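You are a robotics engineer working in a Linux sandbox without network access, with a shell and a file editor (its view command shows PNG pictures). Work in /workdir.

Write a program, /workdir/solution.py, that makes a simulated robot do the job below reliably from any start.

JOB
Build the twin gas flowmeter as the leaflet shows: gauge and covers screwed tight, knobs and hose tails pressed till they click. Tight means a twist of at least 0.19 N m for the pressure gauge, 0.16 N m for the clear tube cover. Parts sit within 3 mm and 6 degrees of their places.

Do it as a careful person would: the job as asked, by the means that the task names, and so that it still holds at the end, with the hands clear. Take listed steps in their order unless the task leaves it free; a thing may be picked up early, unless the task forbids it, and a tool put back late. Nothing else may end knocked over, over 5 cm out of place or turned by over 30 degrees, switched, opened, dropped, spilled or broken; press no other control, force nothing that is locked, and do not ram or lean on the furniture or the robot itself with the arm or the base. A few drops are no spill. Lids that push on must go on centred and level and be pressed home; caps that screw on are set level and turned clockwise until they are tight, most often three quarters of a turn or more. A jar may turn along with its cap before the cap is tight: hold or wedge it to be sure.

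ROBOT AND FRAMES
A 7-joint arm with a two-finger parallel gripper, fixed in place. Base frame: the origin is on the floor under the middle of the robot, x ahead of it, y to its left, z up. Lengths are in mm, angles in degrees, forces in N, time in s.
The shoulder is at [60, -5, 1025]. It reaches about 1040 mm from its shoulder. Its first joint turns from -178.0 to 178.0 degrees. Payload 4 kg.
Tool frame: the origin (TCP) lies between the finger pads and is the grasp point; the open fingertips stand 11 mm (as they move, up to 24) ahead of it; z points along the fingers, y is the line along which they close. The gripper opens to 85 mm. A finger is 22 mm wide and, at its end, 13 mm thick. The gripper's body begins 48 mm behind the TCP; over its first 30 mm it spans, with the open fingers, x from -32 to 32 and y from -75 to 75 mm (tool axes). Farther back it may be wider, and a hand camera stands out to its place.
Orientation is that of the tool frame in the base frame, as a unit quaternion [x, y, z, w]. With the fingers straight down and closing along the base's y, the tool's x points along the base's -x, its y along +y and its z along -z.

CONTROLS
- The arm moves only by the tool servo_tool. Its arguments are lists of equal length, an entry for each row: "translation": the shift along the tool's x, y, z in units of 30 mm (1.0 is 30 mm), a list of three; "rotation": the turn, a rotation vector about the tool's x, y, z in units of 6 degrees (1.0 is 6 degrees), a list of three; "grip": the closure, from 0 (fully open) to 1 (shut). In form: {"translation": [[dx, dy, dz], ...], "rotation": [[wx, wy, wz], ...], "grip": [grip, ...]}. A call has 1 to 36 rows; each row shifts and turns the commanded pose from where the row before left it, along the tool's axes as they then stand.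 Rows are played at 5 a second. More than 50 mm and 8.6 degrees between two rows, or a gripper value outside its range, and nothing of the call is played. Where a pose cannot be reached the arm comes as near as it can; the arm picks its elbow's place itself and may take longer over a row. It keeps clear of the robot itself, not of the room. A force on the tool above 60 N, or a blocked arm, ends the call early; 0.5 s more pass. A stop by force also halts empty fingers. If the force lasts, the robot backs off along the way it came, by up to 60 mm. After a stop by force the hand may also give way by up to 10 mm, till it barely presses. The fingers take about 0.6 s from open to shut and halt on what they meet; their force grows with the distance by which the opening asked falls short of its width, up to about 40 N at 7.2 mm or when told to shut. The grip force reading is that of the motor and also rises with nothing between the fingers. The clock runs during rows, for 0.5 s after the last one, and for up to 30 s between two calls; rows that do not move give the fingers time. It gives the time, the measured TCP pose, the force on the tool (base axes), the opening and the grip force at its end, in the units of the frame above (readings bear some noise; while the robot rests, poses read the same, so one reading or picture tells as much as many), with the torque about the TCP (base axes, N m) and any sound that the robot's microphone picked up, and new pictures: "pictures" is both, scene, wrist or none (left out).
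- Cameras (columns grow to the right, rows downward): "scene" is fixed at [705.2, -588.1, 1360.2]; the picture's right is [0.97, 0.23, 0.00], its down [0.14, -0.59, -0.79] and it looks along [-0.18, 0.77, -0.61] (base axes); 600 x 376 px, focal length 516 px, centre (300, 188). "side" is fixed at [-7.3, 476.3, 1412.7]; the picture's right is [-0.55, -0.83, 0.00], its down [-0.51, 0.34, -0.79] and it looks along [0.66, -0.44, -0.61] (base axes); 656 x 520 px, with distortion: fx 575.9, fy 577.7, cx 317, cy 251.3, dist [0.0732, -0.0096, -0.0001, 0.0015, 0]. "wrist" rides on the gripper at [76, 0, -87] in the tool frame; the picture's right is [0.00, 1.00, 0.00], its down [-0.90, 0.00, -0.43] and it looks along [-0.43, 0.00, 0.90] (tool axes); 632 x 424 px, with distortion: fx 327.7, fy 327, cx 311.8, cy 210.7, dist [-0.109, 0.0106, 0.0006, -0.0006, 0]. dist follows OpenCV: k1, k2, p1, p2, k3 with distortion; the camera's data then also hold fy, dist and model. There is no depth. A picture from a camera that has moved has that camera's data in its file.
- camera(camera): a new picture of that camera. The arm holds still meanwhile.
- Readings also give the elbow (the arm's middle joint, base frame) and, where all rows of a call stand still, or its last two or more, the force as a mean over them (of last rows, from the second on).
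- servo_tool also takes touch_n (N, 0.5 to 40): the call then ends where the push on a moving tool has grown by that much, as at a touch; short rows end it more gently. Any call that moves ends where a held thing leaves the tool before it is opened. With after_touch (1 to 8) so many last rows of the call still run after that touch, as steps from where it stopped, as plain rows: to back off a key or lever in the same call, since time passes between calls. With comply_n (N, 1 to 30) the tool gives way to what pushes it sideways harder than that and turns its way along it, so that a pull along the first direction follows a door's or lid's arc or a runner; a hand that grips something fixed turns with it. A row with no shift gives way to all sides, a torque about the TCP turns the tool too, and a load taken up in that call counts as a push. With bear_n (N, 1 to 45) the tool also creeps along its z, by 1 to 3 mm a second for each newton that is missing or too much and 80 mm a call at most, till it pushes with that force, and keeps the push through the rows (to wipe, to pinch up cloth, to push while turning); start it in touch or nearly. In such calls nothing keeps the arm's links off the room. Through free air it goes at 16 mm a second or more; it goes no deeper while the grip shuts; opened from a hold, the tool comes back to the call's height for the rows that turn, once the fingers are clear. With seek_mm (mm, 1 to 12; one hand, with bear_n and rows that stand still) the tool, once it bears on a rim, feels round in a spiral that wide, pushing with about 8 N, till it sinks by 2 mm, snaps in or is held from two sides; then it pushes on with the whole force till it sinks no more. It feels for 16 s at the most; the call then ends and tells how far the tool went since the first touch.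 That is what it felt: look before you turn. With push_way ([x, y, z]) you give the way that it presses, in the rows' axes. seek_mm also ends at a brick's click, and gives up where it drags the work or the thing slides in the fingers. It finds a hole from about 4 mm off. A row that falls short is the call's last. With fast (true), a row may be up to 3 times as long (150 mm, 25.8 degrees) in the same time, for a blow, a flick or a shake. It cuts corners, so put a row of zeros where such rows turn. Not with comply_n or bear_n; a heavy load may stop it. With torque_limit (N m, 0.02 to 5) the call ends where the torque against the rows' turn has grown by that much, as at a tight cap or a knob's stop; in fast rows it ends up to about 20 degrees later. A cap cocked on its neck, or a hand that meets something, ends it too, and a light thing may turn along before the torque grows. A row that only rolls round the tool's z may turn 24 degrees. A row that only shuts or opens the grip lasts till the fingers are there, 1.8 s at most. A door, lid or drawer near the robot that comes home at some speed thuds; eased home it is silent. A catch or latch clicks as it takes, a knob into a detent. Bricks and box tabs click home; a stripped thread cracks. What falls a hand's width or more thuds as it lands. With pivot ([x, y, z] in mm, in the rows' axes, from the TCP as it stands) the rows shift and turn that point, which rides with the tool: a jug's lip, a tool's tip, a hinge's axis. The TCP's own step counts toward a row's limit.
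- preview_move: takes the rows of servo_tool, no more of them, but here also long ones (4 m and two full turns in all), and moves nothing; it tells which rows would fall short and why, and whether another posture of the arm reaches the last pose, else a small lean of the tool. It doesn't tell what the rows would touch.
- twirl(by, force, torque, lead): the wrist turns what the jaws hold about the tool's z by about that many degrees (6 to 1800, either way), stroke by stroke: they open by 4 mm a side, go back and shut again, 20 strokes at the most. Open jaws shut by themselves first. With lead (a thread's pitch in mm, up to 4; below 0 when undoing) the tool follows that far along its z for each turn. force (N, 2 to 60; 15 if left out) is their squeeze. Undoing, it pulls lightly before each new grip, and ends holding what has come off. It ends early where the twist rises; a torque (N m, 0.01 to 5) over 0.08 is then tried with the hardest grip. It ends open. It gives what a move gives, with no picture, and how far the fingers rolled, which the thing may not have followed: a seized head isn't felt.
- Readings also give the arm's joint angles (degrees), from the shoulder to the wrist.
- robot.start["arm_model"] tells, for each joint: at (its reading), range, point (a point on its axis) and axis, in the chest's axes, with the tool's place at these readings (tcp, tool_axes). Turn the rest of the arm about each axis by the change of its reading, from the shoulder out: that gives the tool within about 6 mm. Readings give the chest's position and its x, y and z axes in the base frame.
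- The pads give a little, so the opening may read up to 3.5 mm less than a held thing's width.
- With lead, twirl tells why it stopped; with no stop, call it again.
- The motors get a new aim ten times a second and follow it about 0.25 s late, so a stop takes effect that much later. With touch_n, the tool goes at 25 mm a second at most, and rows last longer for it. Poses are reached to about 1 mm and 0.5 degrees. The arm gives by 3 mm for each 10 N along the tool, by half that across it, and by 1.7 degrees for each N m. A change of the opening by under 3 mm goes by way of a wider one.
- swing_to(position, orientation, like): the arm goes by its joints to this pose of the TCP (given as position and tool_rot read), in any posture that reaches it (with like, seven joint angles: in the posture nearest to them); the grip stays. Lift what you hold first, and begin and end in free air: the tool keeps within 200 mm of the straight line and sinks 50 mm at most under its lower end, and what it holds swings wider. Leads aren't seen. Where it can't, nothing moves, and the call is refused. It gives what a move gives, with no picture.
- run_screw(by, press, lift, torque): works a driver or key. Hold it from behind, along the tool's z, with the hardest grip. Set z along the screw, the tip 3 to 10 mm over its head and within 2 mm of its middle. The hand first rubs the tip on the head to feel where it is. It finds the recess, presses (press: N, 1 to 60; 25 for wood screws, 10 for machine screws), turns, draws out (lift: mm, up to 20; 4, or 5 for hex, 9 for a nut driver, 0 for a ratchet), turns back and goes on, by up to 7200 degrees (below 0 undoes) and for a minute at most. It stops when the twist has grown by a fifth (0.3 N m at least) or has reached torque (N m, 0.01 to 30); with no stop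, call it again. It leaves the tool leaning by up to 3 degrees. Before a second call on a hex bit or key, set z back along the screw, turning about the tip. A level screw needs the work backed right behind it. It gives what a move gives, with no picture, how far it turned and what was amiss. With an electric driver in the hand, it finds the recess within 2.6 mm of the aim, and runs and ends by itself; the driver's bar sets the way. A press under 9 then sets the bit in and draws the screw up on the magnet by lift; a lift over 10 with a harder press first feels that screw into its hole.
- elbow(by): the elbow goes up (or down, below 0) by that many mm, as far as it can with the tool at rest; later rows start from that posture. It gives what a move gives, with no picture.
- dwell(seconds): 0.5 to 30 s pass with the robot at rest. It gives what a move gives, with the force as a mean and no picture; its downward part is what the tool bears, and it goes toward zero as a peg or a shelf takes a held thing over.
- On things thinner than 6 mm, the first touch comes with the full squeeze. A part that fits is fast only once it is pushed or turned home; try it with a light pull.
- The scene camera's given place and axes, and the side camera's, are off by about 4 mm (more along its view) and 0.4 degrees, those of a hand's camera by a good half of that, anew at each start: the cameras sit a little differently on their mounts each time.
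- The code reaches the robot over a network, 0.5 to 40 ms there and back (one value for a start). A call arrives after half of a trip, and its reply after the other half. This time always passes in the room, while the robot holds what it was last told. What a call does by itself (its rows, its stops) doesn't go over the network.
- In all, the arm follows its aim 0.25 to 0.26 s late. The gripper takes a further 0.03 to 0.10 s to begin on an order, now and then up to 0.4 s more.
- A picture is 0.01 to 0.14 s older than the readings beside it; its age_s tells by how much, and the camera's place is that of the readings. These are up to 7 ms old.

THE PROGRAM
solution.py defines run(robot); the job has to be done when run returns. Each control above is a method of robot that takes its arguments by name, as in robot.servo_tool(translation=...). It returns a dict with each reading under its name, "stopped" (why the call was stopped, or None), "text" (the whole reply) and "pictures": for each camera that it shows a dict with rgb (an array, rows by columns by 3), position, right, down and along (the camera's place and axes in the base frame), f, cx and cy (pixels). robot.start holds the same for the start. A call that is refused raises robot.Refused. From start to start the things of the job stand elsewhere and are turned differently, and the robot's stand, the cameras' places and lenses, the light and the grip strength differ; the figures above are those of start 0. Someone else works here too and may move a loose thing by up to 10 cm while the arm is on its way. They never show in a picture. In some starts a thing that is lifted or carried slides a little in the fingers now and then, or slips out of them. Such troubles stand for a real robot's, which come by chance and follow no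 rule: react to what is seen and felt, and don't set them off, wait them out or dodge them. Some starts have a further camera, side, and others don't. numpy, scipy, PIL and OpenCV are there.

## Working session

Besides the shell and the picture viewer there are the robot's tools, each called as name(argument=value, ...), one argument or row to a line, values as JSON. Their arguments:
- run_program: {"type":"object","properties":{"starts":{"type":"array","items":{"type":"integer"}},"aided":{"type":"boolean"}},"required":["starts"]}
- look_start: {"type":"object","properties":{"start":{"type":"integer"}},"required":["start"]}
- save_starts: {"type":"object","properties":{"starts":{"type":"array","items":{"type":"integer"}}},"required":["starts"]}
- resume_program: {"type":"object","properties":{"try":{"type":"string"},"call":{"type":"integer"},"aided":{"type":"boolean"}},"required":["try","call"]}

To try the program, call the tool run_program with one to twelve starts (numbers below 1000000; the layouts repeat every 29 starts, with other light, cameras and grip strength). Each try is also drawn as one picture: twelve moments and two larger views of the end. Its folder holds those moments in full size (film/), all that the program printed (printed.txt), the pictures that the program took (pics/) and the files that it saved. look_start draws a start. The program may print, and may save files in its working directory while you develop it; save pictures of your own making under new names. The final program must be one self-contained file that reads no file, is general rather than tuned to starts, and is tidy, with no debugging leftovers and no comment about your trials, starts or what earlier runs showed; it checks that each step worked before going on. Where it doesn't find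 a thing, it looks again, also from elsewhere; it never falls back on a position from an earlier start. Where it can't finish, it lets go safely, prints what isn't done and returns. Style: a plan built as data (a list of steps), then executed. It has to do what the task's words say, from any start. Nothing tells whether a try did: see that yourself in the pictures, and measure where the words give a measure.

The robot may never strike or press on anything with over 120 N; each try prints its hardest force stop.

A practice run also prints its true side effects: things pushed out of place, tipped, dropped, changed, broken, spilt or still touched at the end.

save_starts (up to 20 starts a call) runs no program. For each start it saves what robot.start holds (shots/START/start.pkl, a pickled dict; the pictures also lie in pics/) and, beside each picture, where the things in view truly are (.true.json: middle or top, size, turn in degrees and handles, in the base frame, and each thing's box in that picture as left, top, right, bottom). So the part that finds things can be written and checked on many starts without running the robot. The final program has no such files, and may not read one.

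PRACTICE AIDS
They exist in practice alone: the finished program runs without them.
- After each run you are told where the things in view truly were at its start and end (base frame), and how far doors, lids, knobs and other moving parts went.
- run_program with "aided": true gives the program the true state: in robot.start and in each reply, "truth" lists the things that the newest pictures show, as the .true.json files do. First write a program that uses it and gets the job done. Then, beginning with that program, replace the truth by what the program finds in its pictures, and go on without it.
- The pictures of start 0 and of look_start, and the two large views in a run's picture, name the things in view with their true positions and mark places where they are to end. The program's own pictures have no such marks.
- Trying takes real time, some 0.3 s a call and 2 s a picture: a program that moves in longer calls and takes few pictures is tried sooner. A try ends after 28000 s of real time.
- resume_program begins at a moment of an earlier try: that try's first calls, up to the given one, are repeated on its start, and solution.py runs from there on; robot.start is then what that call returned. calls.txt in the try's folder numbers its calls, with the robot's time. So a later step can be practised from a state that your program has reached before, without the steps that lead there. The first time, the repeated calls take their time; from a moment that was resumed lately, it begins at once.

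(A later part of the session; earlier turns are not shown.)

```bash
cd /workdir; cat dev/src/d_view.py dev/src/e_bench.py
```

```text
# ---------------------------------------------------------------- pictures

def ramp(values, low, high):
    return np.clip((values - low) / (high - low), 0, 1)


def blur(image, sigma):
    return cv2.GaussianBlur(image, (0, 0), sigma)


def white_of(images):
    """The colour that plain light grey has under this light."""
    pixels = np.vstack([image[:250:4, ::4].reshape(-1, 3) for image in images]).astype(float) + 1
    level = pixels.mean(1)
    return np.median(pixels[(pixels.max(1) < 1.4 * pixels.min(1)) & (level >= np.median(level))], 0)


@dataclass
class Optics:
    """What is learnt about the hand camera: its white, and its mount's error as a shift and a turn."""
    white: np.ndarray = None
    mount: np.ndarray = field(default_factory=lambda: np.zeros(6))


class View:
    """A picture of the hand camera together with the pose it was taken from."""

    def __init__(self, picture, position, gap, optics):
        self.rgb, self.gap, self.optics = picture["rgb"], gap, optics
        axes = np.array([picture["right"], picture["down"], picture["along"]]).T
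        self.tool = Pose(position, Rotation.from_matrix(axes @ CAMERA_AXES.T).as_matrix())
        self.focal = np.array([picture["f"], picture.get("fy", picture["f"])])
        self.centre = np.array([picture["cx"], picture["cy"]])
        self.distortion = np.array(picture.get("dist", np.zeros(5)), float)

    def camera(self, change=0.0):
        mount = self.optics.mount + change
        return Pose(self.tool.to_world(CAMERA_AT + mount[:3]), self.tool.R @ CAMERA_AXES @ spin(mount[3:]))

    def project(self, points, change=0.0):
        local = self.camera(change).to_local(points)
        x, y = np.moveaxis(local[..., :2] / np.maximum(local[..., 2:], 1.0), -1, 0)
        k1, k2, p1, p2, _ = self.distortion
        r2 = x * x + y * y
        gain = 1 + k1 * r2 + k2 * r2 * r2
        bent = np.stack([x * gain + 2 * p1 * x * y + p2 * (r2 + 2 * x * x),
                         y * gain + 2 * p2 * x * y + p1 * (r2 + 2 * y * y)], -1)
        return np.clip(bent, -20, 20) * self.focal + self.centre

    def rays(self, pixels):
        flat = cv2.undistortPoints(((pixels - self.centre) / self.focal)[:, None], np.eye(3), self.distortion)
        return unit(np.c_[flat[:, 0], np.ones(len(flat))] @ self.camera().R.T)

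    def scale_at(self, point):
        """Millimetres to a pixel."""
        return norm(point - self.camera().p) / self.focal[0]

    def pick(self, image, pixels):
        index = np.rint(pixels).astype(int)
        return image[index[..., 1].clip(0, image.shape[0] - 1), index[..., 0].clip(0, image.shape[1] - 1)]

    def shows(self, points):
        return self.pick(self.open_sight, self.project(points)) > 0

    @cached_property
    def open_sight(self):
        """Mask of the picture without its border and the fingers."""
        mask = np.zeros(self.rgb.shape[:2], np.uint8)
        mask[4:-4, 4:-4] = 1
        for box, side in product(finger_boxes(self.gap + 1), (1, -1)):
            points = self.tool.to_world(box_surface(*box, 10) * [1, side, 1])
            pixels = self.project(points[self.camera().to_local(points)[:, 2] > 25])
            cv2.fillConvexPoly(mask, cv2.convexHull(np.rint(pixels).astype(np.int32)), 0)
        return mask

    @cached_property
    def tones(self):
        """Brightness, redness and blueness on a log scale; plain light grey is about 0 in each."""
        r, g, b = np.moveaxis(np.log(self.rgb / self.optics.white + 0.08), -1, 0)
        return np.dstack([(r + g + b) / 3, r - g, b - g]).astype(np.float32)

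    @cached_property
    def contrasts(self):
        """The tones, weighted so that a change of colour counts for more than a shadow."""
        return self.tones * np.float32([1, 3, 3])

    @cached_property
    def edges(self):
        """Direction of the edge at each pixel as a doubled angle; its length is 1 at a sharp edge."""
        fine, broad = ((cv2.Sobel(image, -1, 1, 0) + 1j * cv2.Sobel(image, -1, 0, 1)) / 8
                       for image in (blur(self.contrasts, 0.8), blur(self.contrasts, 3)))
        power = (abs(fine) ** 2).sum(2) + 1e-9
        sharp = ramp((fine * broad.conj()).real.sum(2) / power, 1.0, 0.55)
        return (sharp * (fine ** 2).sum(2) / (power + 0.022 ** 2)).astype(np.complex64)

    @cached_property
    def colours(self):
        """How much each pixel looks like each of the kit's colours, from 0 to 1."""
        level, red, blue = cv2.split(blur(self.tones, 0.8))
        grey, cyan = ramp(np.hypot(red, blue), 0.22, 0.12), blue - red
        bright = blur(level, 2)
        maps = {"red": ramp(red, 0.3, 0.55),
                "green": ramp(-red, 0.15, 0.35) * ramp(-blue, 0.0, 0.2),
                "blue": ramp(blue, 0.15, 0.35),
                "brass": ramp(-blue, 0.25, 0.6) * ramp(red, 0.5, 0.35) * ramp(red, 0.0, 0.1),
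                "wood": ramp(-blue, 0.1, 0.2) * ramp(red, 0.4, 0.3) * ramp(red, 0.03, 0.08),
                "white": grey * ramp(bright - blur(level, 9), 0.02, 0.14) * ramp(bright, -0.3, -0.1)}
        maps["dark"] = grey * ramp(level, -0.3, -0.5)
        maps["cyan"] = ramp(cyan, -0.15, 0.0) * ramp(cyan - blur(cyan, 12), 0.03, 0.25) * ramp(level, -0.9, -0.6)
        return {name: np.uint8(255 * image) for name, image in maps.items()}


def colour_at(views, colour, points):
    """How much the points show a colour, as a mean over the views that have them in sight."""
    total, seen = 0.0, 0.0
    for view in views:
        pixels = view.project(points)
        shown = view.pick(view.open_sight, pixels)
        total, seen = total + shown * (view.pick(view.colours[colour], pixels) / 255), seen + shown
    return total / np.maximum(seen, min(len(views), 1.5))


# ---------------------------------------------------------------- outlines and their fit to pictures

def circle(radius, centre, spacing=2.0):
    """Points of a level circle and their outward directions."""
    angles = np.linspace(0, 360, max(12, int(2 * np.pi * radius / spacing)), endpoint=False)
    outward = np.c_[cos(angles), sin(angles), 0 * angles]
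    return centre + radius * outward, outward


def rectangle(half_x, half_y, z):
    """Points of a level rectangle and their outward directions."""
    points, outward = [], []
    for way in np.array([(1, 0, 0), (0, 1, 0), (-1, 0, 0), (0, -1, 0)], float):
        points.append((way + np.linspace(-0.9, 0.9, 14)[:, None] * np.cross(UP, way)) * [half_x, half_y, 0] + z * UP)
        outward.append(np.tile(way, (14, 1)))
    return np.vstack(points), np.vstack(outward)


def far_rims(rims, eye):
    """Of rims with their outward directions, the stretches that stand out against what is behind them."""
    points, outward = map(np.vstack, zip(*rims))
    far = (unit(eye - points) * outward).sum(1) < 0.05
    return points[far], np.cross(UP, outward[far])


def block_outline(eye):
    rims = [rectangle(*slab) for slab in BLOCK_SLABS]
    for x, y, radius, z, way in BLOCK_RINGS:
        points, outward = circle(radius, np.array([x, y, z]), 2.5)
        if radius > 2 or unit(eye - points[0])[2] > 0.8:
            rims.append((points, outward if way > 0 else outward / 100))
    return far_rims(rims, eye)


def hidden_by(cylinder, points, eye):
    """Which points an upright cylinder about the origin hides from the eye."""
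    radius, low, high = cylinder
    ray = eye - points
    a, b = (ray[:, :2] ** 2).sum(1) + 1e-9, (ray[:, :2] * points[:, :2]).sum(1)
    root = np.sqrt(np.maximum(b * b - a * ((points[:, :2] ** 2).sum(1) - (radius - 0.3) ** 2), 0))
    ends = (np.array([[low + 0.3], [high - 0.3]]) - points[:, 2]) / np.where(ray[:, 2] == 0, 1e-9, ray[:, 2])
    return np.max([(-b - root) / a, ends.min(0), 0 * a], 0) < np.minimum((-b + root) / a, ends.max(0))


@lru_cache(None)
def rims_of(kind):
    rings = [(r, z) for r, low, high in kind.body for z in (low, high)
             if not any(wider > r and z in (a, b) for wider, a, b in kind.body)]
    points, outward = map(np.vstack, zip(*(circle(r, z * UP) for r, z in rings + list(kind.rings))))
    return points, np.cross(UP, outward)


def part_outline(kind, lowest=-1.0):
    """A function that gives a part's visible edges (points and directions) for an eye in its frame."""
    def outline(eye):
        points, tangents = ([item] for item in rims_of(kind))
        for (radius, low, high), side in product(kind.body, (1, -1)):
            if norm(eye[:2]) > 1.5 * radius:
                graze = bearing(eye) + side * np.degrees(np.arccos(radius / norm(eye[:2])))
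                spacing = 2.0 * (1 + kind.clear) / norm(unit(eye)[:2])
                heights = np.arange(low + 1, high, spacing)[:, None]
                points.append(radius * heading(graze) + heights * UP)
                tangents.append(UP + 0 * heights)
        points, tangents = np.vstack(points), np.vstack(tangents)
        shown = points[:, 2] > lowest
        for cylinder in kind.body:
            if not kind.clear or cylinder[2] - cylinder[1] < 20:
                shown &= ~hidden_by(cylinder, points, eye)
        return points[shown], tangents[shown]
    return outline


def traced(view, outline, pose):
    """An outline's points in sight: their pixels, their normals there, and the share of line each stands for."""
    points, tangents = outline(pose.to_local(view.camera().p))
    pixels = view.project(pose.to_world(points))
    along = (view.project(pose.to_world(points + 0.1 * unit(tangents))) - pixels) * 10
    shown = view.pick(view.open_sight, pixels) > 0
    share = np.minimum(norm(along) * view.scale_at(pose.p), 1) ** 2
    return points[shown], pixels[shown], unit(along)[shown, ::-1] * [1, -1], share[shown]


def agreement(views, outline, pose, shifts=np.zeros((1, 3))):
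    """How well the pictures' edges agree with an outline (up to 1), for each shift of its pose."""
    total, count = np.zeros(len(shifts)), 0
    for view in views:
        points, pixels, normals, share = traced(view, outline, pose)
        if len(points):
            middle = pose.to_world(points.mean(0))
            moved = pixels + (view.project(middle + shifts) - view.project(middle))[:, None]
            edge = view.pick(view.edges, moved) * (normals @ [1, -1j]) ** 2
            total += np.maximum(3 * edge.real - 2 * abs(edge), -0.3 * abs(edge)) @ share
            count += share.sum()
    return total / max(count, 15)


def nearest_edges(view, outline, pose, window):
    """For each point of an outline, the strongest edge across it within a window of pixels."""
    points, pixels, normals, share = traced(view, outline, pose)
    steps = np.arange(-window - 2, window + 2.1, 0.25)
    probes = pixels[:, None] + steps[:, None] * normals[:, None]
    profiles = np.stack([ndimage.map_coordinates(view.contrasts[..., c], [probes[..., 1], probes[..., 0]], order=1)
                         for c in range(3)], -1)
    strength = norm(ndimage.gaussian_filter1d(profiles, 2.5, axis=1, order=1)) * 4
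    before, here, after = strength[:, 7:-9], strength[:, 8:-8], strength[:, 9:-7]
    peaks = np.where((here >= before) & (here > after), here / (1 + (steps[8:-8] / window) ** 2), 0)
    best = np.arange(len(points)), peaks.argmax(1)
    bend = np.minimum(before[best] - 2 * here[best] + after[best], -1e-9)
    offset = steps[8:-8][best[1]] + 0.125 * (before[best] - after[best]) / bend
    found = peaks[best] > 0.02
    return (points[found], (pixels + offset[:, None] * normals)[found], normals[found],
            (share * ramp(here[best], 0.0, 0.1))[found])


def adjust(views, outline, pose, freedom, pivot=None, axes=np.eye(3), windows=(2.5, 1.5, 1.5)):
    """Moves a pose until its outline lies on the pictures' edges.

    `freedom` says how far it may be off along and about `axes`. With six more numbers the camera's
    mount is corrected as well.
    """
    pivot = pose.p if pivot is None else pivot
    freedom = np.r_[freedom, np.zeros(12 - len(freedom))]

    def placed(x):
        about = spin(axes @ x[3:6])
        return Pose(pivot + about @ (pose.p - pivot) + axes @ x[:3], about @ pose.R)

    def misfit(x):
        return np.concatenate([((view.project(placed(x).to_world(points), x[6:]) - pixels) * normals).sum(1)
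                               for view, (points, pixels, normals, _) in zip(views, marks)])

    x, free, mount = np.zeros(12), np.flatnonzero(freedom), views[0].optics.mount.copy()
    for window in windows:
        views[0].optics.mount = mount + x[6:]
        marks = [nearest_edges(view, outline, placed(x), window) for view in views]
        views[0].optics.mount = mount
        trust = np.concatenate([mark[3] for mark in marks])
        slopes = np.stack([(misfit(x + 0.01 * np.eye(12)[i]) - misfit(x)) * 100 for i in free], 1)
        for _ in range(5):
            off = misfit(x)
            weighted = slopes.T * trust / (1 + (off * 3 / window) ** 2)
            x[free] -= np.linalg.solve(weighted @ slopes + np.diag(freedom[free] ** -2.0),
                                       weighted @ off + x[free] / freedom[free] ** 2)
    views[0].optics.mount = mount + x[6:]
    return placed(x)


# ---------------------------------------------------------------- finding things

GRID = np.stack(np.meshgrid(np.arange(100.0, 1100, 3), np.arange(-300.0, 760, 3), indexing="ij"), -1)


def lifted(xy, z):
    return np.concatenate([xy, np.broadcast_to(z, xy.shape[:-1])[..., None]], -1)


def peaks_of(values, least, most):
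    """Grid places of the highest separate peaks."""
    values = ndimage.gaussian_filter(values, 1.0)
    top = (values == ndimage.maximum_filter(values, 5)) & (values > least)
    return GRID[top][np.argsort(-values[top])[:most]]


def square_of(reach, step):
    line = np.arange(-np.ceil(reach / step), np.ceil(reach / step) + 0.5) * step
    return np.array([(x, y, 0.0) for x in line for y in line])


def best_match(views, outline, poses, reach):
    """The pose, among these and their level shifts, whose outline agrees best with the pictures."""
    shifts = square_of(reach, 1.2 * min(view.scale_at(poses[0].p) for view in views))
    scores = np.array([agreement(views, outline, pose, shifts) for pose in poses])
    which, shift = np.unravel_index(scores.argmax(), scores.shape)
    return poses[which].shifted(shifts[shift]), scores.max()


def find_block(views):
    """The block's pose from its two blue ports and its outline, or None."""
    x, y, _, z, _ = BLOCK_RINGS[2]
    ports = peaks_of(ndimage.gaussian_filter(colour_at(views, "blue", lifted(GRID, TABLE + z)), 2), 0.05, 12)
    guesses = [Pose(lifted((a + b) / 2, TABLE) - y * heading(bearing(a - b) + 90 + off), turn("z", bearing(a - b) + off))
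               for a, b in combinations(ports, 2) if abs(norm(a - b) - 2 * x) < 10
               for off in (-2, 0, 2, 178, 180, 182)]
    if not guesses:
        return None
    pose, score = best_match(views, block_outline, guesses, 6)
    return pose if score > 0.3 else None


def find_tray(views):
    """The tray's pose and half sizes, or None."""
    wood = colour_at(views, "wood", lifted(GRID, TABLE + TRAY_HEIGHT)) > 0.6
    labels, count = ndimage.label(ndimage.binary_opening(wood, iterations=3))
    if not count:
        return None
    cells = GRID[labels == np.bincount(labels[labels > 0]).argmax()]
    centre, size, angle = cv2.minAreaRect(cells.astype(np.float32))
    return Pose(lifted(np.array(centre), TABLE), turn("z", angle)), np.array(size) / 2 + 1.5


def triangulate(views):
    """Points in space from features that two views share."""
    sift, matcher = cv2.SIFT_create(1500), cv2.BFMatcher()
    features = []
    for view in views:
        spots, codes = sift.detectAndCompute(cv2.cvtColor(view.rgb, cv2.COLOR_RGB2GRAY), view.open_sight)
        if len(spots) > 10:
            features.append((view.camera().p, view.rays(np.array([spot.pt for spot in spots])), codes))
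    cloud = [np.zeros((0, 3))]
    for (eye_a, rays_a, codes_a), (eye_b, rays_b, codes_b) in combinations(features, 2):
        pairs = [(m.queryIdx, m.trainIdx) for m, n in matcher.knnMatch(codes_a, codes_b, 2)
                 if m.distance < 0.8 * n.distance]
        if pairs:
            a, b = rays_a[[i for i, _ in pairs]], rays_b[[j for _, j in pairs]]
            across = np.cross(a, b)
            size = np.maximum((across ** 2).sum(1), 1e-6)
            depth = (np.cross(eye_b - eye_a, b) * across).sum(1) / size
            sound = (abs(unit(across) @ (eye_b - eye_a)) < 4) & (size > 0.03) & (depth > 100)
            cloud.append((eye_a + depth[:, None] * a)[sound])
    return np.vstack(cloud)


def find_leaflet(views):
    """The leaning card as a pose (x along its foot, z out of its face) and its half width, or None."""
    cloud = triangulate(views)
    cloud = cloud[(cloud[:, 2] > TABLE + 5) & (cloud[:, 2] < TABLE + 400)]
    high = cloud[cloud[:, 2] > TABLE + 60]
    if len(high) < 15:
        return None
    trios = high[np.random.default_rng(0).integers(len(high), size=(500, 3))]
    normals = unit(np.cross(trios[:, 1] - trios[:, 0], trios[:, 2] - trios[:, 0]))
    near = (abs(((cloud[:, None] - trios[:, 0]) * normals).sum(2)) < 4) & (abs(abs(normals[:, 2]) - 0.5) < 0.35)
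    face = cloud[near[:, near.sum(0).argmax()]]
    if len(face) < 15:
        return None
    normal = np.linalg.svd(face - face.mean(0), full_matrices=False)[2][2]
    normal = normal * np.sign(normal[2])
    along = unit(np.cross(UP, normal))
    left, right = np.percentile((face - face.mean(0)) @ along, (1.5, 98.5))
    return (Pose(face.mean(0) + along * (left + right) / 2, np.array([along, np.cross(normal, along), normal]).T),
            (right - left) / 2 + 50)


def settle(views, part, lowest=-1.0):
    """Refines a resting part's pose; gives the part and how well it agrees with the pictures."""
    outline = part_outline(part.kind, lowest)
    if abs(part.axis[2]) > 0.9:
        pose = adjust(views, outline, part.pose, (5, 5, 0, 0, 0, 0))
    else:
        pose = adjust(views, outline, part.pose, (5, 5, 0.3, 0, 1.5, 10), part.middle, turn("z", bearing(part.axis)))
    return Part(part.kind, pose), agreement(views, outline, pose)[0]


STANDING = ([UP],)
FALLEN = ([-UP], [heading(azimuth) for azimuth in range(0, 360, 15)])


def recognise(views, kind, xy, ground, stances, reach, height):
    """The best fit of a kind of part that has its axis at `height` over `xy`, and its score."""
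    fits = []
    for axes in stances:
        if axes[0][2] < -0.5 and (kind.height > 40 or kind is FLOAT):
            continue
        sunk = kind.sunk if axes[0][2] > 0.5 and ground == TABLE + TRAY_HEIGHT else 0
        poses = [resting(kind, axis, xy, ground - sunk, height) for axis in axes]
        part, score = settle(views, Part(kind, best_match(views, part_outline(kind), poses, reach)[0]))
        fits.append((part, score * ramp(colour_of(views, part), 0.0, 0.25) - 0.04 * (not part.upright)))
    return max(fits, key=lambda fit: fit[1])


def colour_of(views, part):
    """How much a part shows its own colour where it is thought to be."""
    kind = part.kind
    heights = (kind.mark,) if kind.height > 30 else (3, kind.mark)
    return max(colour_at(views, kind.colour, part.pose.to_world(circle(kind.width * share, z * UP)[0])).mean()
               for z in heights for share in (0.15, 0.35))


@dataclass
class Bench:
    """What is known of the things on the table."""
    block: Pose = None
    tray: tuple = None
    leaflet: tuple = None
    parts: list = field(default_factory=list)
    firm: list = field(default_factory=list)        # points known to lie over the table top

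    def loose(self, kind=None):
        return [part for part in self.parts if not part.side and kind in (None, part.kind)]

    def missing(self):
        return [kind for kind in KINDS if sum(part.kind is kind for part in self.parts) < kind.count]

    def seat(self, kind, side):
        return self.block.to_world(np.array(kind.seat) * [side, 1, 1])

    def slabs(self):
        slabs = [(self.block, x, y, TABLE + top) for x, y, top in BLOCK_SLABS]
        return slabs + ([(self.tray[0], *self.tray[1], TABLE + TRAY_HEIGHT)] if self.tray else [])

    def ground(self, xy):
        height = np.full(xy.shape[:-1], TABLE)
        for pose, half_x, half_y, top in self.slabs():
            local = abs(pose.to_local(lifted(xy, TABLE)))
            height = np.where((local[..., 0] < half_x) & (local[..., 1] < half_y), np.maximum(height, top), height)
        return height

    def has_room_for(self, part):
        """Whether a part could be there without being inside something else."""
        core = np.array([part.at(part.kind.height * share) for share in (0.3, 0.5, 0.8)])
        return Obstacles(self).clearance(core) > min(0.6 * part.kind.radius, 4)

    def candidates(self, views, kind, stances):
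        """Fits of a kind of part wherever its colour stands out, with their scores."""
        ground = self.ground(GRID)
        heights = [kind.mark - kind.sunk * (ground == TABLE + TRAY_HEIGHT)]
        heights += [kind.radius] * (len(stances) > 1 and kind.mark - kind.radius > 12)
        obstacles = Obstacles(self)
        for height in heights:
            tint = colour_at(views, kind.colour, lifted(GRID, ground + height))
            tint = blur(tint, kind.width / 18) - blur(tint, kind.width / 3)
            spots = [lifted(xy, self.ground(xy)) for xy in peaks_of(tint, 0.08, 150)]
            for spot in [spot for spot in spots if obstacles.clearance(spot[None] + 5 * UP) > 0][:8]:
                near = [view for view in views if view.shows(spot + kind.radius * UP)]
                if near:
                    yield recognise(near, kind, spot[:2], spot[2], stances, 8, kind.mark)

    def free_spots(self, part, obstacles):
        """Places on the table with room round them, handiest first."""
        hull = cv2.convexHull(np.array(self.firm, np.float32)[:, :2])
        spots = [lifted(xy, TABLE) for xy in GRID[::8, ::8].reshape(-1, 2)
                 if cv2.pointPolygonTest(hull, (float(xy[0]), float(xy[1])), True) > 10]
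        room = [min(obstacles.clearance(spot[None] + 10 * UP, table=False), 70) for spot in spots]
        cost = [norm(spot - part.pose.p) / 10 + abs(norm((spot - SHOULDER)[:2]) - 600) / 10 - space
                for spot, space in zip(spots, room)]
        return [spots[i] for i in np.argsort(cost) if room[i] > part.kind.radius + 15]


class Obstacles:
    """The things on the table as rounded boxes that reach down to it.

    Since nothing overhangs, the way straight up from a free pose is free as well.
    """

    def __init__(self, bench, without=None, open_at=None):
        rows = [(*pose.p[:2], bearing(pose.R[:, 0]), x, y, 0, top) for pose, x, y, top in bench.slabs()]
        posts = [(*bench.block.to_world([x, y, 0])[:2], 0, 0, 0, r, TABLE + top) for x, y, r, top in BLOCK_POSTS]
        for part in bench.parts:
            kind = part.kind
            if part is not without and abs(part.axis[2]) > 0.9:
                posts += [(*part.middle[:2], 0, 0, 0, r, max(part.at(a)[2], part.at(b)[2])) for r, a, b in kind.body]
            elif part is not without:
                top = max(part.at(0)[2], part.at(kind.height)[2]) + kind.radius
                rows.append((*part.middle[:2], bearing(part.axis), kind.height / 2, kind.radius, 0, top))
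        rows += [post for post in posts if open_at is None or norm(np.array(post[:2]) - open_at[:2]) > 6]
        self.boxes, self.leaflet = np.array(rows, float), bench.leaflet

    def clearance(self, points, table=True):
        """Least distance from the points to anything; height counts threefold, being known better."""
        least = 3 * (points[:, 2].min() - TABLE) if table else 200.0
        if self.leaflet:
            local = self.leaflet[0].to_local(points)
            beside, above = abs(local[:, 0]) - self.leaflet[1], points[:, 2] - TABLE - 300
            least = min(least, np.max([local[:, 2] - 4, beside, above], 0).min())
        points = points[points[:, 2] < self.boxes[:, 6].max() + 30]
        if not len(points):
            return min(least, 90.0)
        x, y, azimuth, half_x, half_y, radius, top = self.boxes.T
        dx, dy = points[:, :1] - x, points[:, 1:2] - y
        along = abs(dx * cos(azimuth) + dy * sin(azimuth)) - half_x
        across = abs(dy * cos(azimuth) - dx * sin(azimuth)) - half_y
        level = corner_distance(along, across) - radius
        return min(least, corner_distance(level, 3 * (points[:, 2:] - top)).min())


def corner_distance(a, b):
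    return np.hypot(np.maximum(a, 0), np.maximum(b, 0)) + np.minimum(np.maximum(a, b), 0)
```

```bash
cd /workdir; cat dev/src/f_plan.py dev/src/g_arm.py
```

```text
# ---------------------------------------------------------------- choosing grips, viewpoints and paths

LOOK_MARGIN, TRAVEL_MARGIN, FINGER_MARGIN = 12.0, 15.0, 2.5
RELEASE_PLAY = 7.0


@dataclass
class Transfer:
    """How a part is taken and where it is put."""
    pick: Pose
    place: Pose
    opening: float
    width: float
    sweep: tuple = (0, 0)   # how far the hand may turn from `place` about the part, either way


def tool_up(tilt):
    """The room's up direction in the frame of a tool that leans by `tilt`."""
    return np.array([sin(tilt), 0.0, -cos(tilt)])


def held_stretch(kind, final):
    """Where along a part the pads hold it, and its width there."""
    if final:
        return kind.band, kind.width
    radius, low, high = max(kind.body, key=lambda c: c[0] ** 2 * (c[2] - c[1]))
    return (low, high), 2 * radius


def foot_in_hand(kind, final, lean, tilts, spare):
    """Where a part's foot should be in the tool frame for the longest hold, and that hold's length.

    The part's axis leans by `lean` in the hand. The pads stay clear of whatever the part rests on
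    at each of the tool's `tilts`.
    """
    (low, high), width = held_stretch(kind, final)
    tip, axis = fingertip(width), tool_up(lean)
    middles = np.array([(x, 0, tip - depth) for x in range(-14, 15) for depth in np.arange(-6, 24, 0.5)])
    feet = middles - (low + high) / 2 * axis
    allowed = np.ones(len(feet), bool)
    for tilt in tilts:
        up = tool_up(tilt)
        lowest = min(np.array([side * PAD_HALF_WIDTH, 0, tip]) @ up for side in (1, -1))
        rest = feet @ up + min(0, kind.height * axis @ up) - kind.radius * abs(sin(lean - tilt))
        allowed &= lowest - rest >= (kind.pad_floor if final else 2.5) + spare
    line = feet[:, None] + np.arange(low + 0.25, high, 0.5)[:, None] * axis
    inside = (ramp(PAD_HALF_WIDTH - abs(line[..., 0]), 0, 4) * ramp(tip - line[..., 2], 0, 1)
              * ramp(line[..., 2] - tip + PAD_LENGTH - 8, 0, 1))
    hold = inside.sum(1) / 2 * allowed
    centring = abs((line[..., 0] * inside).sum(1) / (inside.sum(1) + 1e-9)) + abs(tip - 11 - middles[:, 2]) / 4
    best = (np.minimum(hold, 24) - 0.05 * centring).argmax()
    return feet[best], hold[best]


def strain(pose, gap, obstacles, headroom):
    """How awkward a pose of the hand is; infinite where it is not to be had."""
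    free = min(ease(pose), ease(pose.raised(headroom)))
    room = obstacles.clearance(pose.to_world(hand_points(gap))) if free > 0 else -1
    if room < FINGER_MARGIN:
        return np.inf
    return max(0, 8 - room) ** 2 / 5 + max(0, 20 - free) / 10


def round_about(point, step):
    return bearing(point - SHOULDER) + np.arange(-180, 181, step)


def holding(foot, azimuth, tilt, foot_in_tool):
    R = attitude(azimuth, tilt)
    return Pose(foot - R @ foot_in_tool, R)


def easiest(poses, gap, obstacles, headroom):
    costs = [strain(pose, gap, obstacles, headroom) + abs(joints_for(pose)[6]) / 300 for pose in poses]
    return min(costs), poses[int(np.argmin(costs))]


def ways_to_take(part):
    """Azimuths from which the hand can take a part, and how its axis then leans against the room's up."""
    if abs(part.axis[2]) > 0.9:
        return [(round_about(part.pose.p, 15), 0 if part.upright else 180)]
    slant = np.degrees(np.arccos(part.axis[2]))
    return [([bearing(part.axis)], slant), ([bearing(part.axis) + 180], -slant)]


def best_pick(part, azimuths, tilt, foot, width, obstacles):
    poses = [holding(part.pose.p, azimuth, tilt, foot) for azimuth in azimuths]
    options = [(*easiest(poses, width + play, obstacles, 30), width + play) for play in (13, RELEASE_PLAY)]
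    return min(options, key=lambda option: option[0] + (width + 13 - option[2]) / 4)


def best_sweep(seat, tilt, foot, kind, obstacles, headroom):
    """The widest turn about a screwed part that the hand is free to make, and where in it to set the part on."""
    poses = [holding(seat, azimuth, tilt, foot) for azimuth in round_about(seat, 10)]
    gap = kind.width + RELEASE_PLAY
    labels, count = ndimage.label([strain(pose, gap, obstacles, kind.travel) < 5 for pose in poses])
    if not count:
        return np.inf, None, None
    run = np.flatnonzero(labels == np.bincount(labels[labels > 0]).argmax())
    cost, place = easiest([poses[i] for i in run], gap, obstacles, headroom)
    at, span = poses.index(place), 10 * (len(run) - 1)
    return cost + 400 / min(span + 1, 200), place, (10 * (run[0] - at), 10 * (run[-1] - at))


def approach_height(kind):
    """How far above its seat a part's foot is clear of everything that is fitted before it."""
    return (STOPPER.seat[2] + STOPPER.height - kind.seat[2] if kind is COVER else kind.travel) + 14


def plan_fitting(bench, part, side):
    """The best way to take an upright part to its seat."""
    kind, seat = part.kind, bench.seat(part.kind, side)
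    at_pick, at_seat = Obstacles(bench, part, part.pose.p), Obstacles(bench, part, seat)
    headroom = approach_height(kind)
    if kind is FLOAT:
        seat, headroom = seat + (kind.travel - kind.pad_floor) * UP, 20
    best, least = None, np.inf
    for tilt, spare in product(range(0, 61, 5), (0, 3, 6)):
        foot, hold = foot_in_hand(kind, True, tilt, [tilt], spare)
        cost = tilt / 15 + 25 / max(hold, 0.1)
        if hold < 4 or cost >= least:
            continue
        if kind.twist:
            at_place, place, sweep = best_sweep(seat, tilt, foot, kind, at_seat, headroom)
        else:
            poses = [holding(seat, azimuth, tilt, foot) for azimuth in round_about(seat, 15)]
            (at_place, place), sweep = easiest(poses, kind.width + RELEASE_PLAY, at_seat, headroom), (0, 0)
        if cost + at_place < least:
            at_start, pick, opening = best_pick(part, ways_to_take(part)[0][0], tilt, foot, kind.width, at_pick)
            if cost + at_place + at_start < least:
                best, least = Transfer(pick, place, opening, kind.width, sweep), cost + at_place + at_start
    return best


def can_be_stood_up(axis, point):
    return any(ease(Pose(point + 25 * UP, attitude(bearing(axis) + back, tilt))) > 6
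               for back, tilt in ((180, 50), (180, 55), (0, -40), (0, -35)))


def plan_set_down(bench, part, lean, foot, width, slant):
    """The best pose in which to put a held part on the table, with its axis `slant` from upright."""
    obstacles, kind = Obstacles(bench, part), part.kind
    best = np.inf, None
    for spot in bench.free_spots(part, obstacles)[:60:4]:
        poses = []
        for azimuth in round_about(spot, 15):
            axis = attitude(azimuth, lean - slant) @ tool_up(lean)
            if slant == 0 or can_be_stood_up(axis, spot):
                rest = resting(kind, axis, spot[:2], TABLE, kind.height / 2)
                poses.append(holding(rest.p, azimuth, lean - slant, foot))
        if poses:
            best = min(best, easiest(poses, width + 13, obstacles, 40), key=lambda option: option[0])
        if best[0] < 1.5:
            break
    return best


def plan_turning(bench, part, slants):
    """The best way to take a part and put it down elsewhere with its axis at one of `slants` from upright."""
    kind, obstacles, options = part.kind, Obstacles(bench, part), []
    width = held_stretch(kind, False)[1]
    for (azimuths, slant), goal, tilt in product(ways_to_take(part), slants, range(-40, 61, 5)):
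        lean = tilt + slant
        after = (lean - goal + 180) % 360 - 180
        for spare in (0, 3, 6) if -42 < after < 62 else ():
            foot, hold = foot_in_hand(kind, False, lean, [tilt, after], spare)
            cost, pick, opening = best_pick(part, azimuths, tilt, foot, width, obstacles)
            cost += 25 / max(hold, 0.1) + (abs(tilt) + abs(after)) / 30
            if hold > 3 and cost < np.inf:
                options.append((cost, pick, opening, lean, foot, goal))
    best, least = None, np.inf
    for cost, pick, opening, lean, foot, goal in sorted(options, key=lambda option: option[0])[:6]:
        if cost < least - 1:
            at_place, place = plan_set_down(bench, part, lean, foot, width, goal)
            if cost + at_place < least:
                best, least = Transfer(pick, place, opening, width), cost + at_place
    return best


def viewpoint(bench, target, wish, distance, subject=None, unlike=None, slant=0.0):
    """A free pose, turned as nearly like `wish` as may be, from which the camera has `target` in plain sight.

    The line of sight is at least `slant` from the vertical, and well away from that of the pose `unlike`.
    """
    obstacles, screens = Obstacles(bench), Obstacles(bench, subject, target)
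    turns = [wish] + [attitude(azimuth, tilt) for azimuth in round_about(target, 20) for tilt in range(0, 61, 10)]
    options = product(turns, (0, 20, 45, 80, 130))
    for R, further in sorted(options, key=lambda option: norm(spin_of(wish.T @ option[0])) + option[1]):
        sight = R @ CAMERA_AXES @ unit(np.array([0, -0.1, 1]))
        pose = Pose(target - (distance + further) * sight - R @ CAMERA_AT, R)
        if (-sight[2] <= cos(slant) and (unlike is None or sight @ unlike.R @ CAMERA_AXES[:, 2] < cos(28))
                and ease(pose) > 3 and obstacles.clearance(pose.to_world(hand_points(FULL_GAP))) > LOOK_MARGIN
                and screens.clearance(target - np.arange(15, 160, 5)[:, None] * sight) > 8):
            return pose
    raise Setback("no place to look from")


def between(start, goal):
    """Poses along the joints' straight way, close enough together for one row each."""
    a, b = joints_for(start), joints_for(goal)
    count = 1 + int(max(norm(goal.p - start.p) / 25, abs(a - b).max() / 6, norm(spin_of(start.R.T @ goal.R)) / 6))
    return [pose_for(a + (b - a) * i / count) for i in range(1, count + 1)]


def route(start, goal, obstacles, points):
    """The lowest free way up, across and down for the tool with `points` on it: its two corners, or None."""
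    def room(pose):
        return obstacles.clearance(pose.to_world(points))

    def climbs(low, high):
        least = min(room(low) - 0.5, 5)
        return all(room(within_reach(low.raised(rise))) > least for rise in np.arange(10, high.p[2] - low.p[2], 10))

    for level in np.arange(min(start.p[2], goal.p[2]), TABLE + 440, 12):
        first, last = (within_reach(pose.raised(max(0, level - pose.p[2]))) for pose in (start, goal))
        if (all(room(pose) > TRAVEL_MARGIN for pose in [first, last] + between(first, last))
                and climbs(start, first) and climbs(goal, last)):
            return first, last
    return None


# ---------------------------------------------------------------- moving the arm

class Arm:
    """Moves that are reckoned from the measured pose, and the latest readings."""

    def __init__(self, robot):
        self.robot, self.optics = robot, Optics()
        self.opening, self.sounds = FULL_GAP, []
        self.read(robot.start)

    def read(self, reply):
        self.pose = Pose(np.array(reply["position"], float), Rotation.from_quat(reply["tool_rot"]).as_matrix())
        self.gap, self.joints = reply["finger_gap"], np.array(reply["joint angles"])
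        self.force = np.array(reply.get("mean force", reply["contact_force"]), float)
        self.torque, self.stopped = np.array(reply["ft_torque"], float), reply.get("stopped")
        if reply.get("heard"):
            self.sounds.append(str(reply["heard"]))

    def follow(self, poses, **limits):
        """Goes through poses, one to a row; tells whether it got to the end."""
        steps = list(zip([self.pose] + poses, poses))
        for first in range(0, len(steps), 36):
            rows = steps[first:first + 36]
            self.read(self.robot.servo_tool(
                translation=[(a.to_local(b.p) / 30).tolist() for a, b in rows],
                rotation=[(spin_of(a.R.T @ b.R) / 6).tolist() for a, b in rows],
                grip=[float(np.clip(1 - self.opening / FULL_GAP, 0, 1))] * len(rows), **limits))
            if self.stopped:
                return False
        return True

    def line(self, goal, step=20.0, start=None):
        start = start or self.pose
        about = spin_of(start.R.T @ goal.R)
        count = 1 + int(max(norm(goal.p - start.p) / step, norm(about) / 6))
        return [Pose(start.p + (goal.p - start.p) * i / count, start.R @ spin(about * i / count))
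                for i in range(1, count + 1)]

    def move(self, goal, step=20.0, rest=0, **limits):
        return self.follow(self.line(goal, step) + [goal] * rest, **limits)

    def shift(self, by, step=20.0, rest=0, **limits):
        return self.move(self.pose.shifted(by), step, rest, **limits)

    def set_fingers(self, opening):
        self.opening = opening
        self.follow([self.pose] * 3)

    def glide(self, point, target, heights, touch):
        """Brings a point of the tool down on `target` by way of heights over it; False if it meets something."""
        return all(self.shift(target + height * UP - self.pose.to_world(point), 2.5, touch_n=touch)
                   for height in heights)

    def swing(self, goal):
        try:
            self.read(self.robot.swing_to(position=goal.p.tolist(), like=joints_for(goal).tolist(),
                                          orientation=Rotation.from_matrix(goal.R).as_quat().tolist()))
        except self.robot.Refused as refusal:
            raise Setback(f"the arm finds no way ({refusal})") from refusal

    def in_posture(self):
        return abs(self.joints - joints_for(self.pose)).max() < 20

    def straighten(self):
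        """Puts the elbow back on top."""
        if not self.in_posture():
            self.read(self.robot.elbow(by=150))

    def travel(self, goal, obstacles, load=np.zeros((0, 3)), opening=None):
        """Takes the hand, and the points of its load, to a free pose."""
        gaps = {round(self.gap)} | ({round(opening)} if opening else set())
        corners = route(self.pose, goal, obstacles, np.vstack([load] + [hand_points(gap) for gap in gaps]))
        if corners is None:
            raise Setback("no free way for the hand")
        first, last = corners
        arrived = norm(first.p - self.pose.p) < 1 or self.move(first)
        self.opening = opening or self.opening
        if not (arrived and self.follow(between(self.pose, last) + [last])):
            raise Setback(f"the move was cut short ({self.stopped})")
        self.straighten()
        if norm(self.pose.p - last.p) > 10 or norm(spin_of(self.pose.R.T @ last.R)) > 4 or not self.in_posture():
            self.move(within_reach(self.pose.raised(max(0, TABLE + 340 - self.pose.p[2]))))
            self.swing(within_reach(last.raised(max(0, TABLE + 340 - last.p[2]))))
            self.move(last)
        if norm(self.pose.p - last.p) > 2.5 and norm(goal.p - last.p) > 1:
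            self.move(last)
        if not self.move(goal, 15):
            raise Setback(f"the move was cut short ({self.stopped})")

    def look(self):
        picture = self.robot.camera(camera="wrist")["pictures"]["wrist"]
        return View(picture, self.pose.p, self.gap, self.optics)
```

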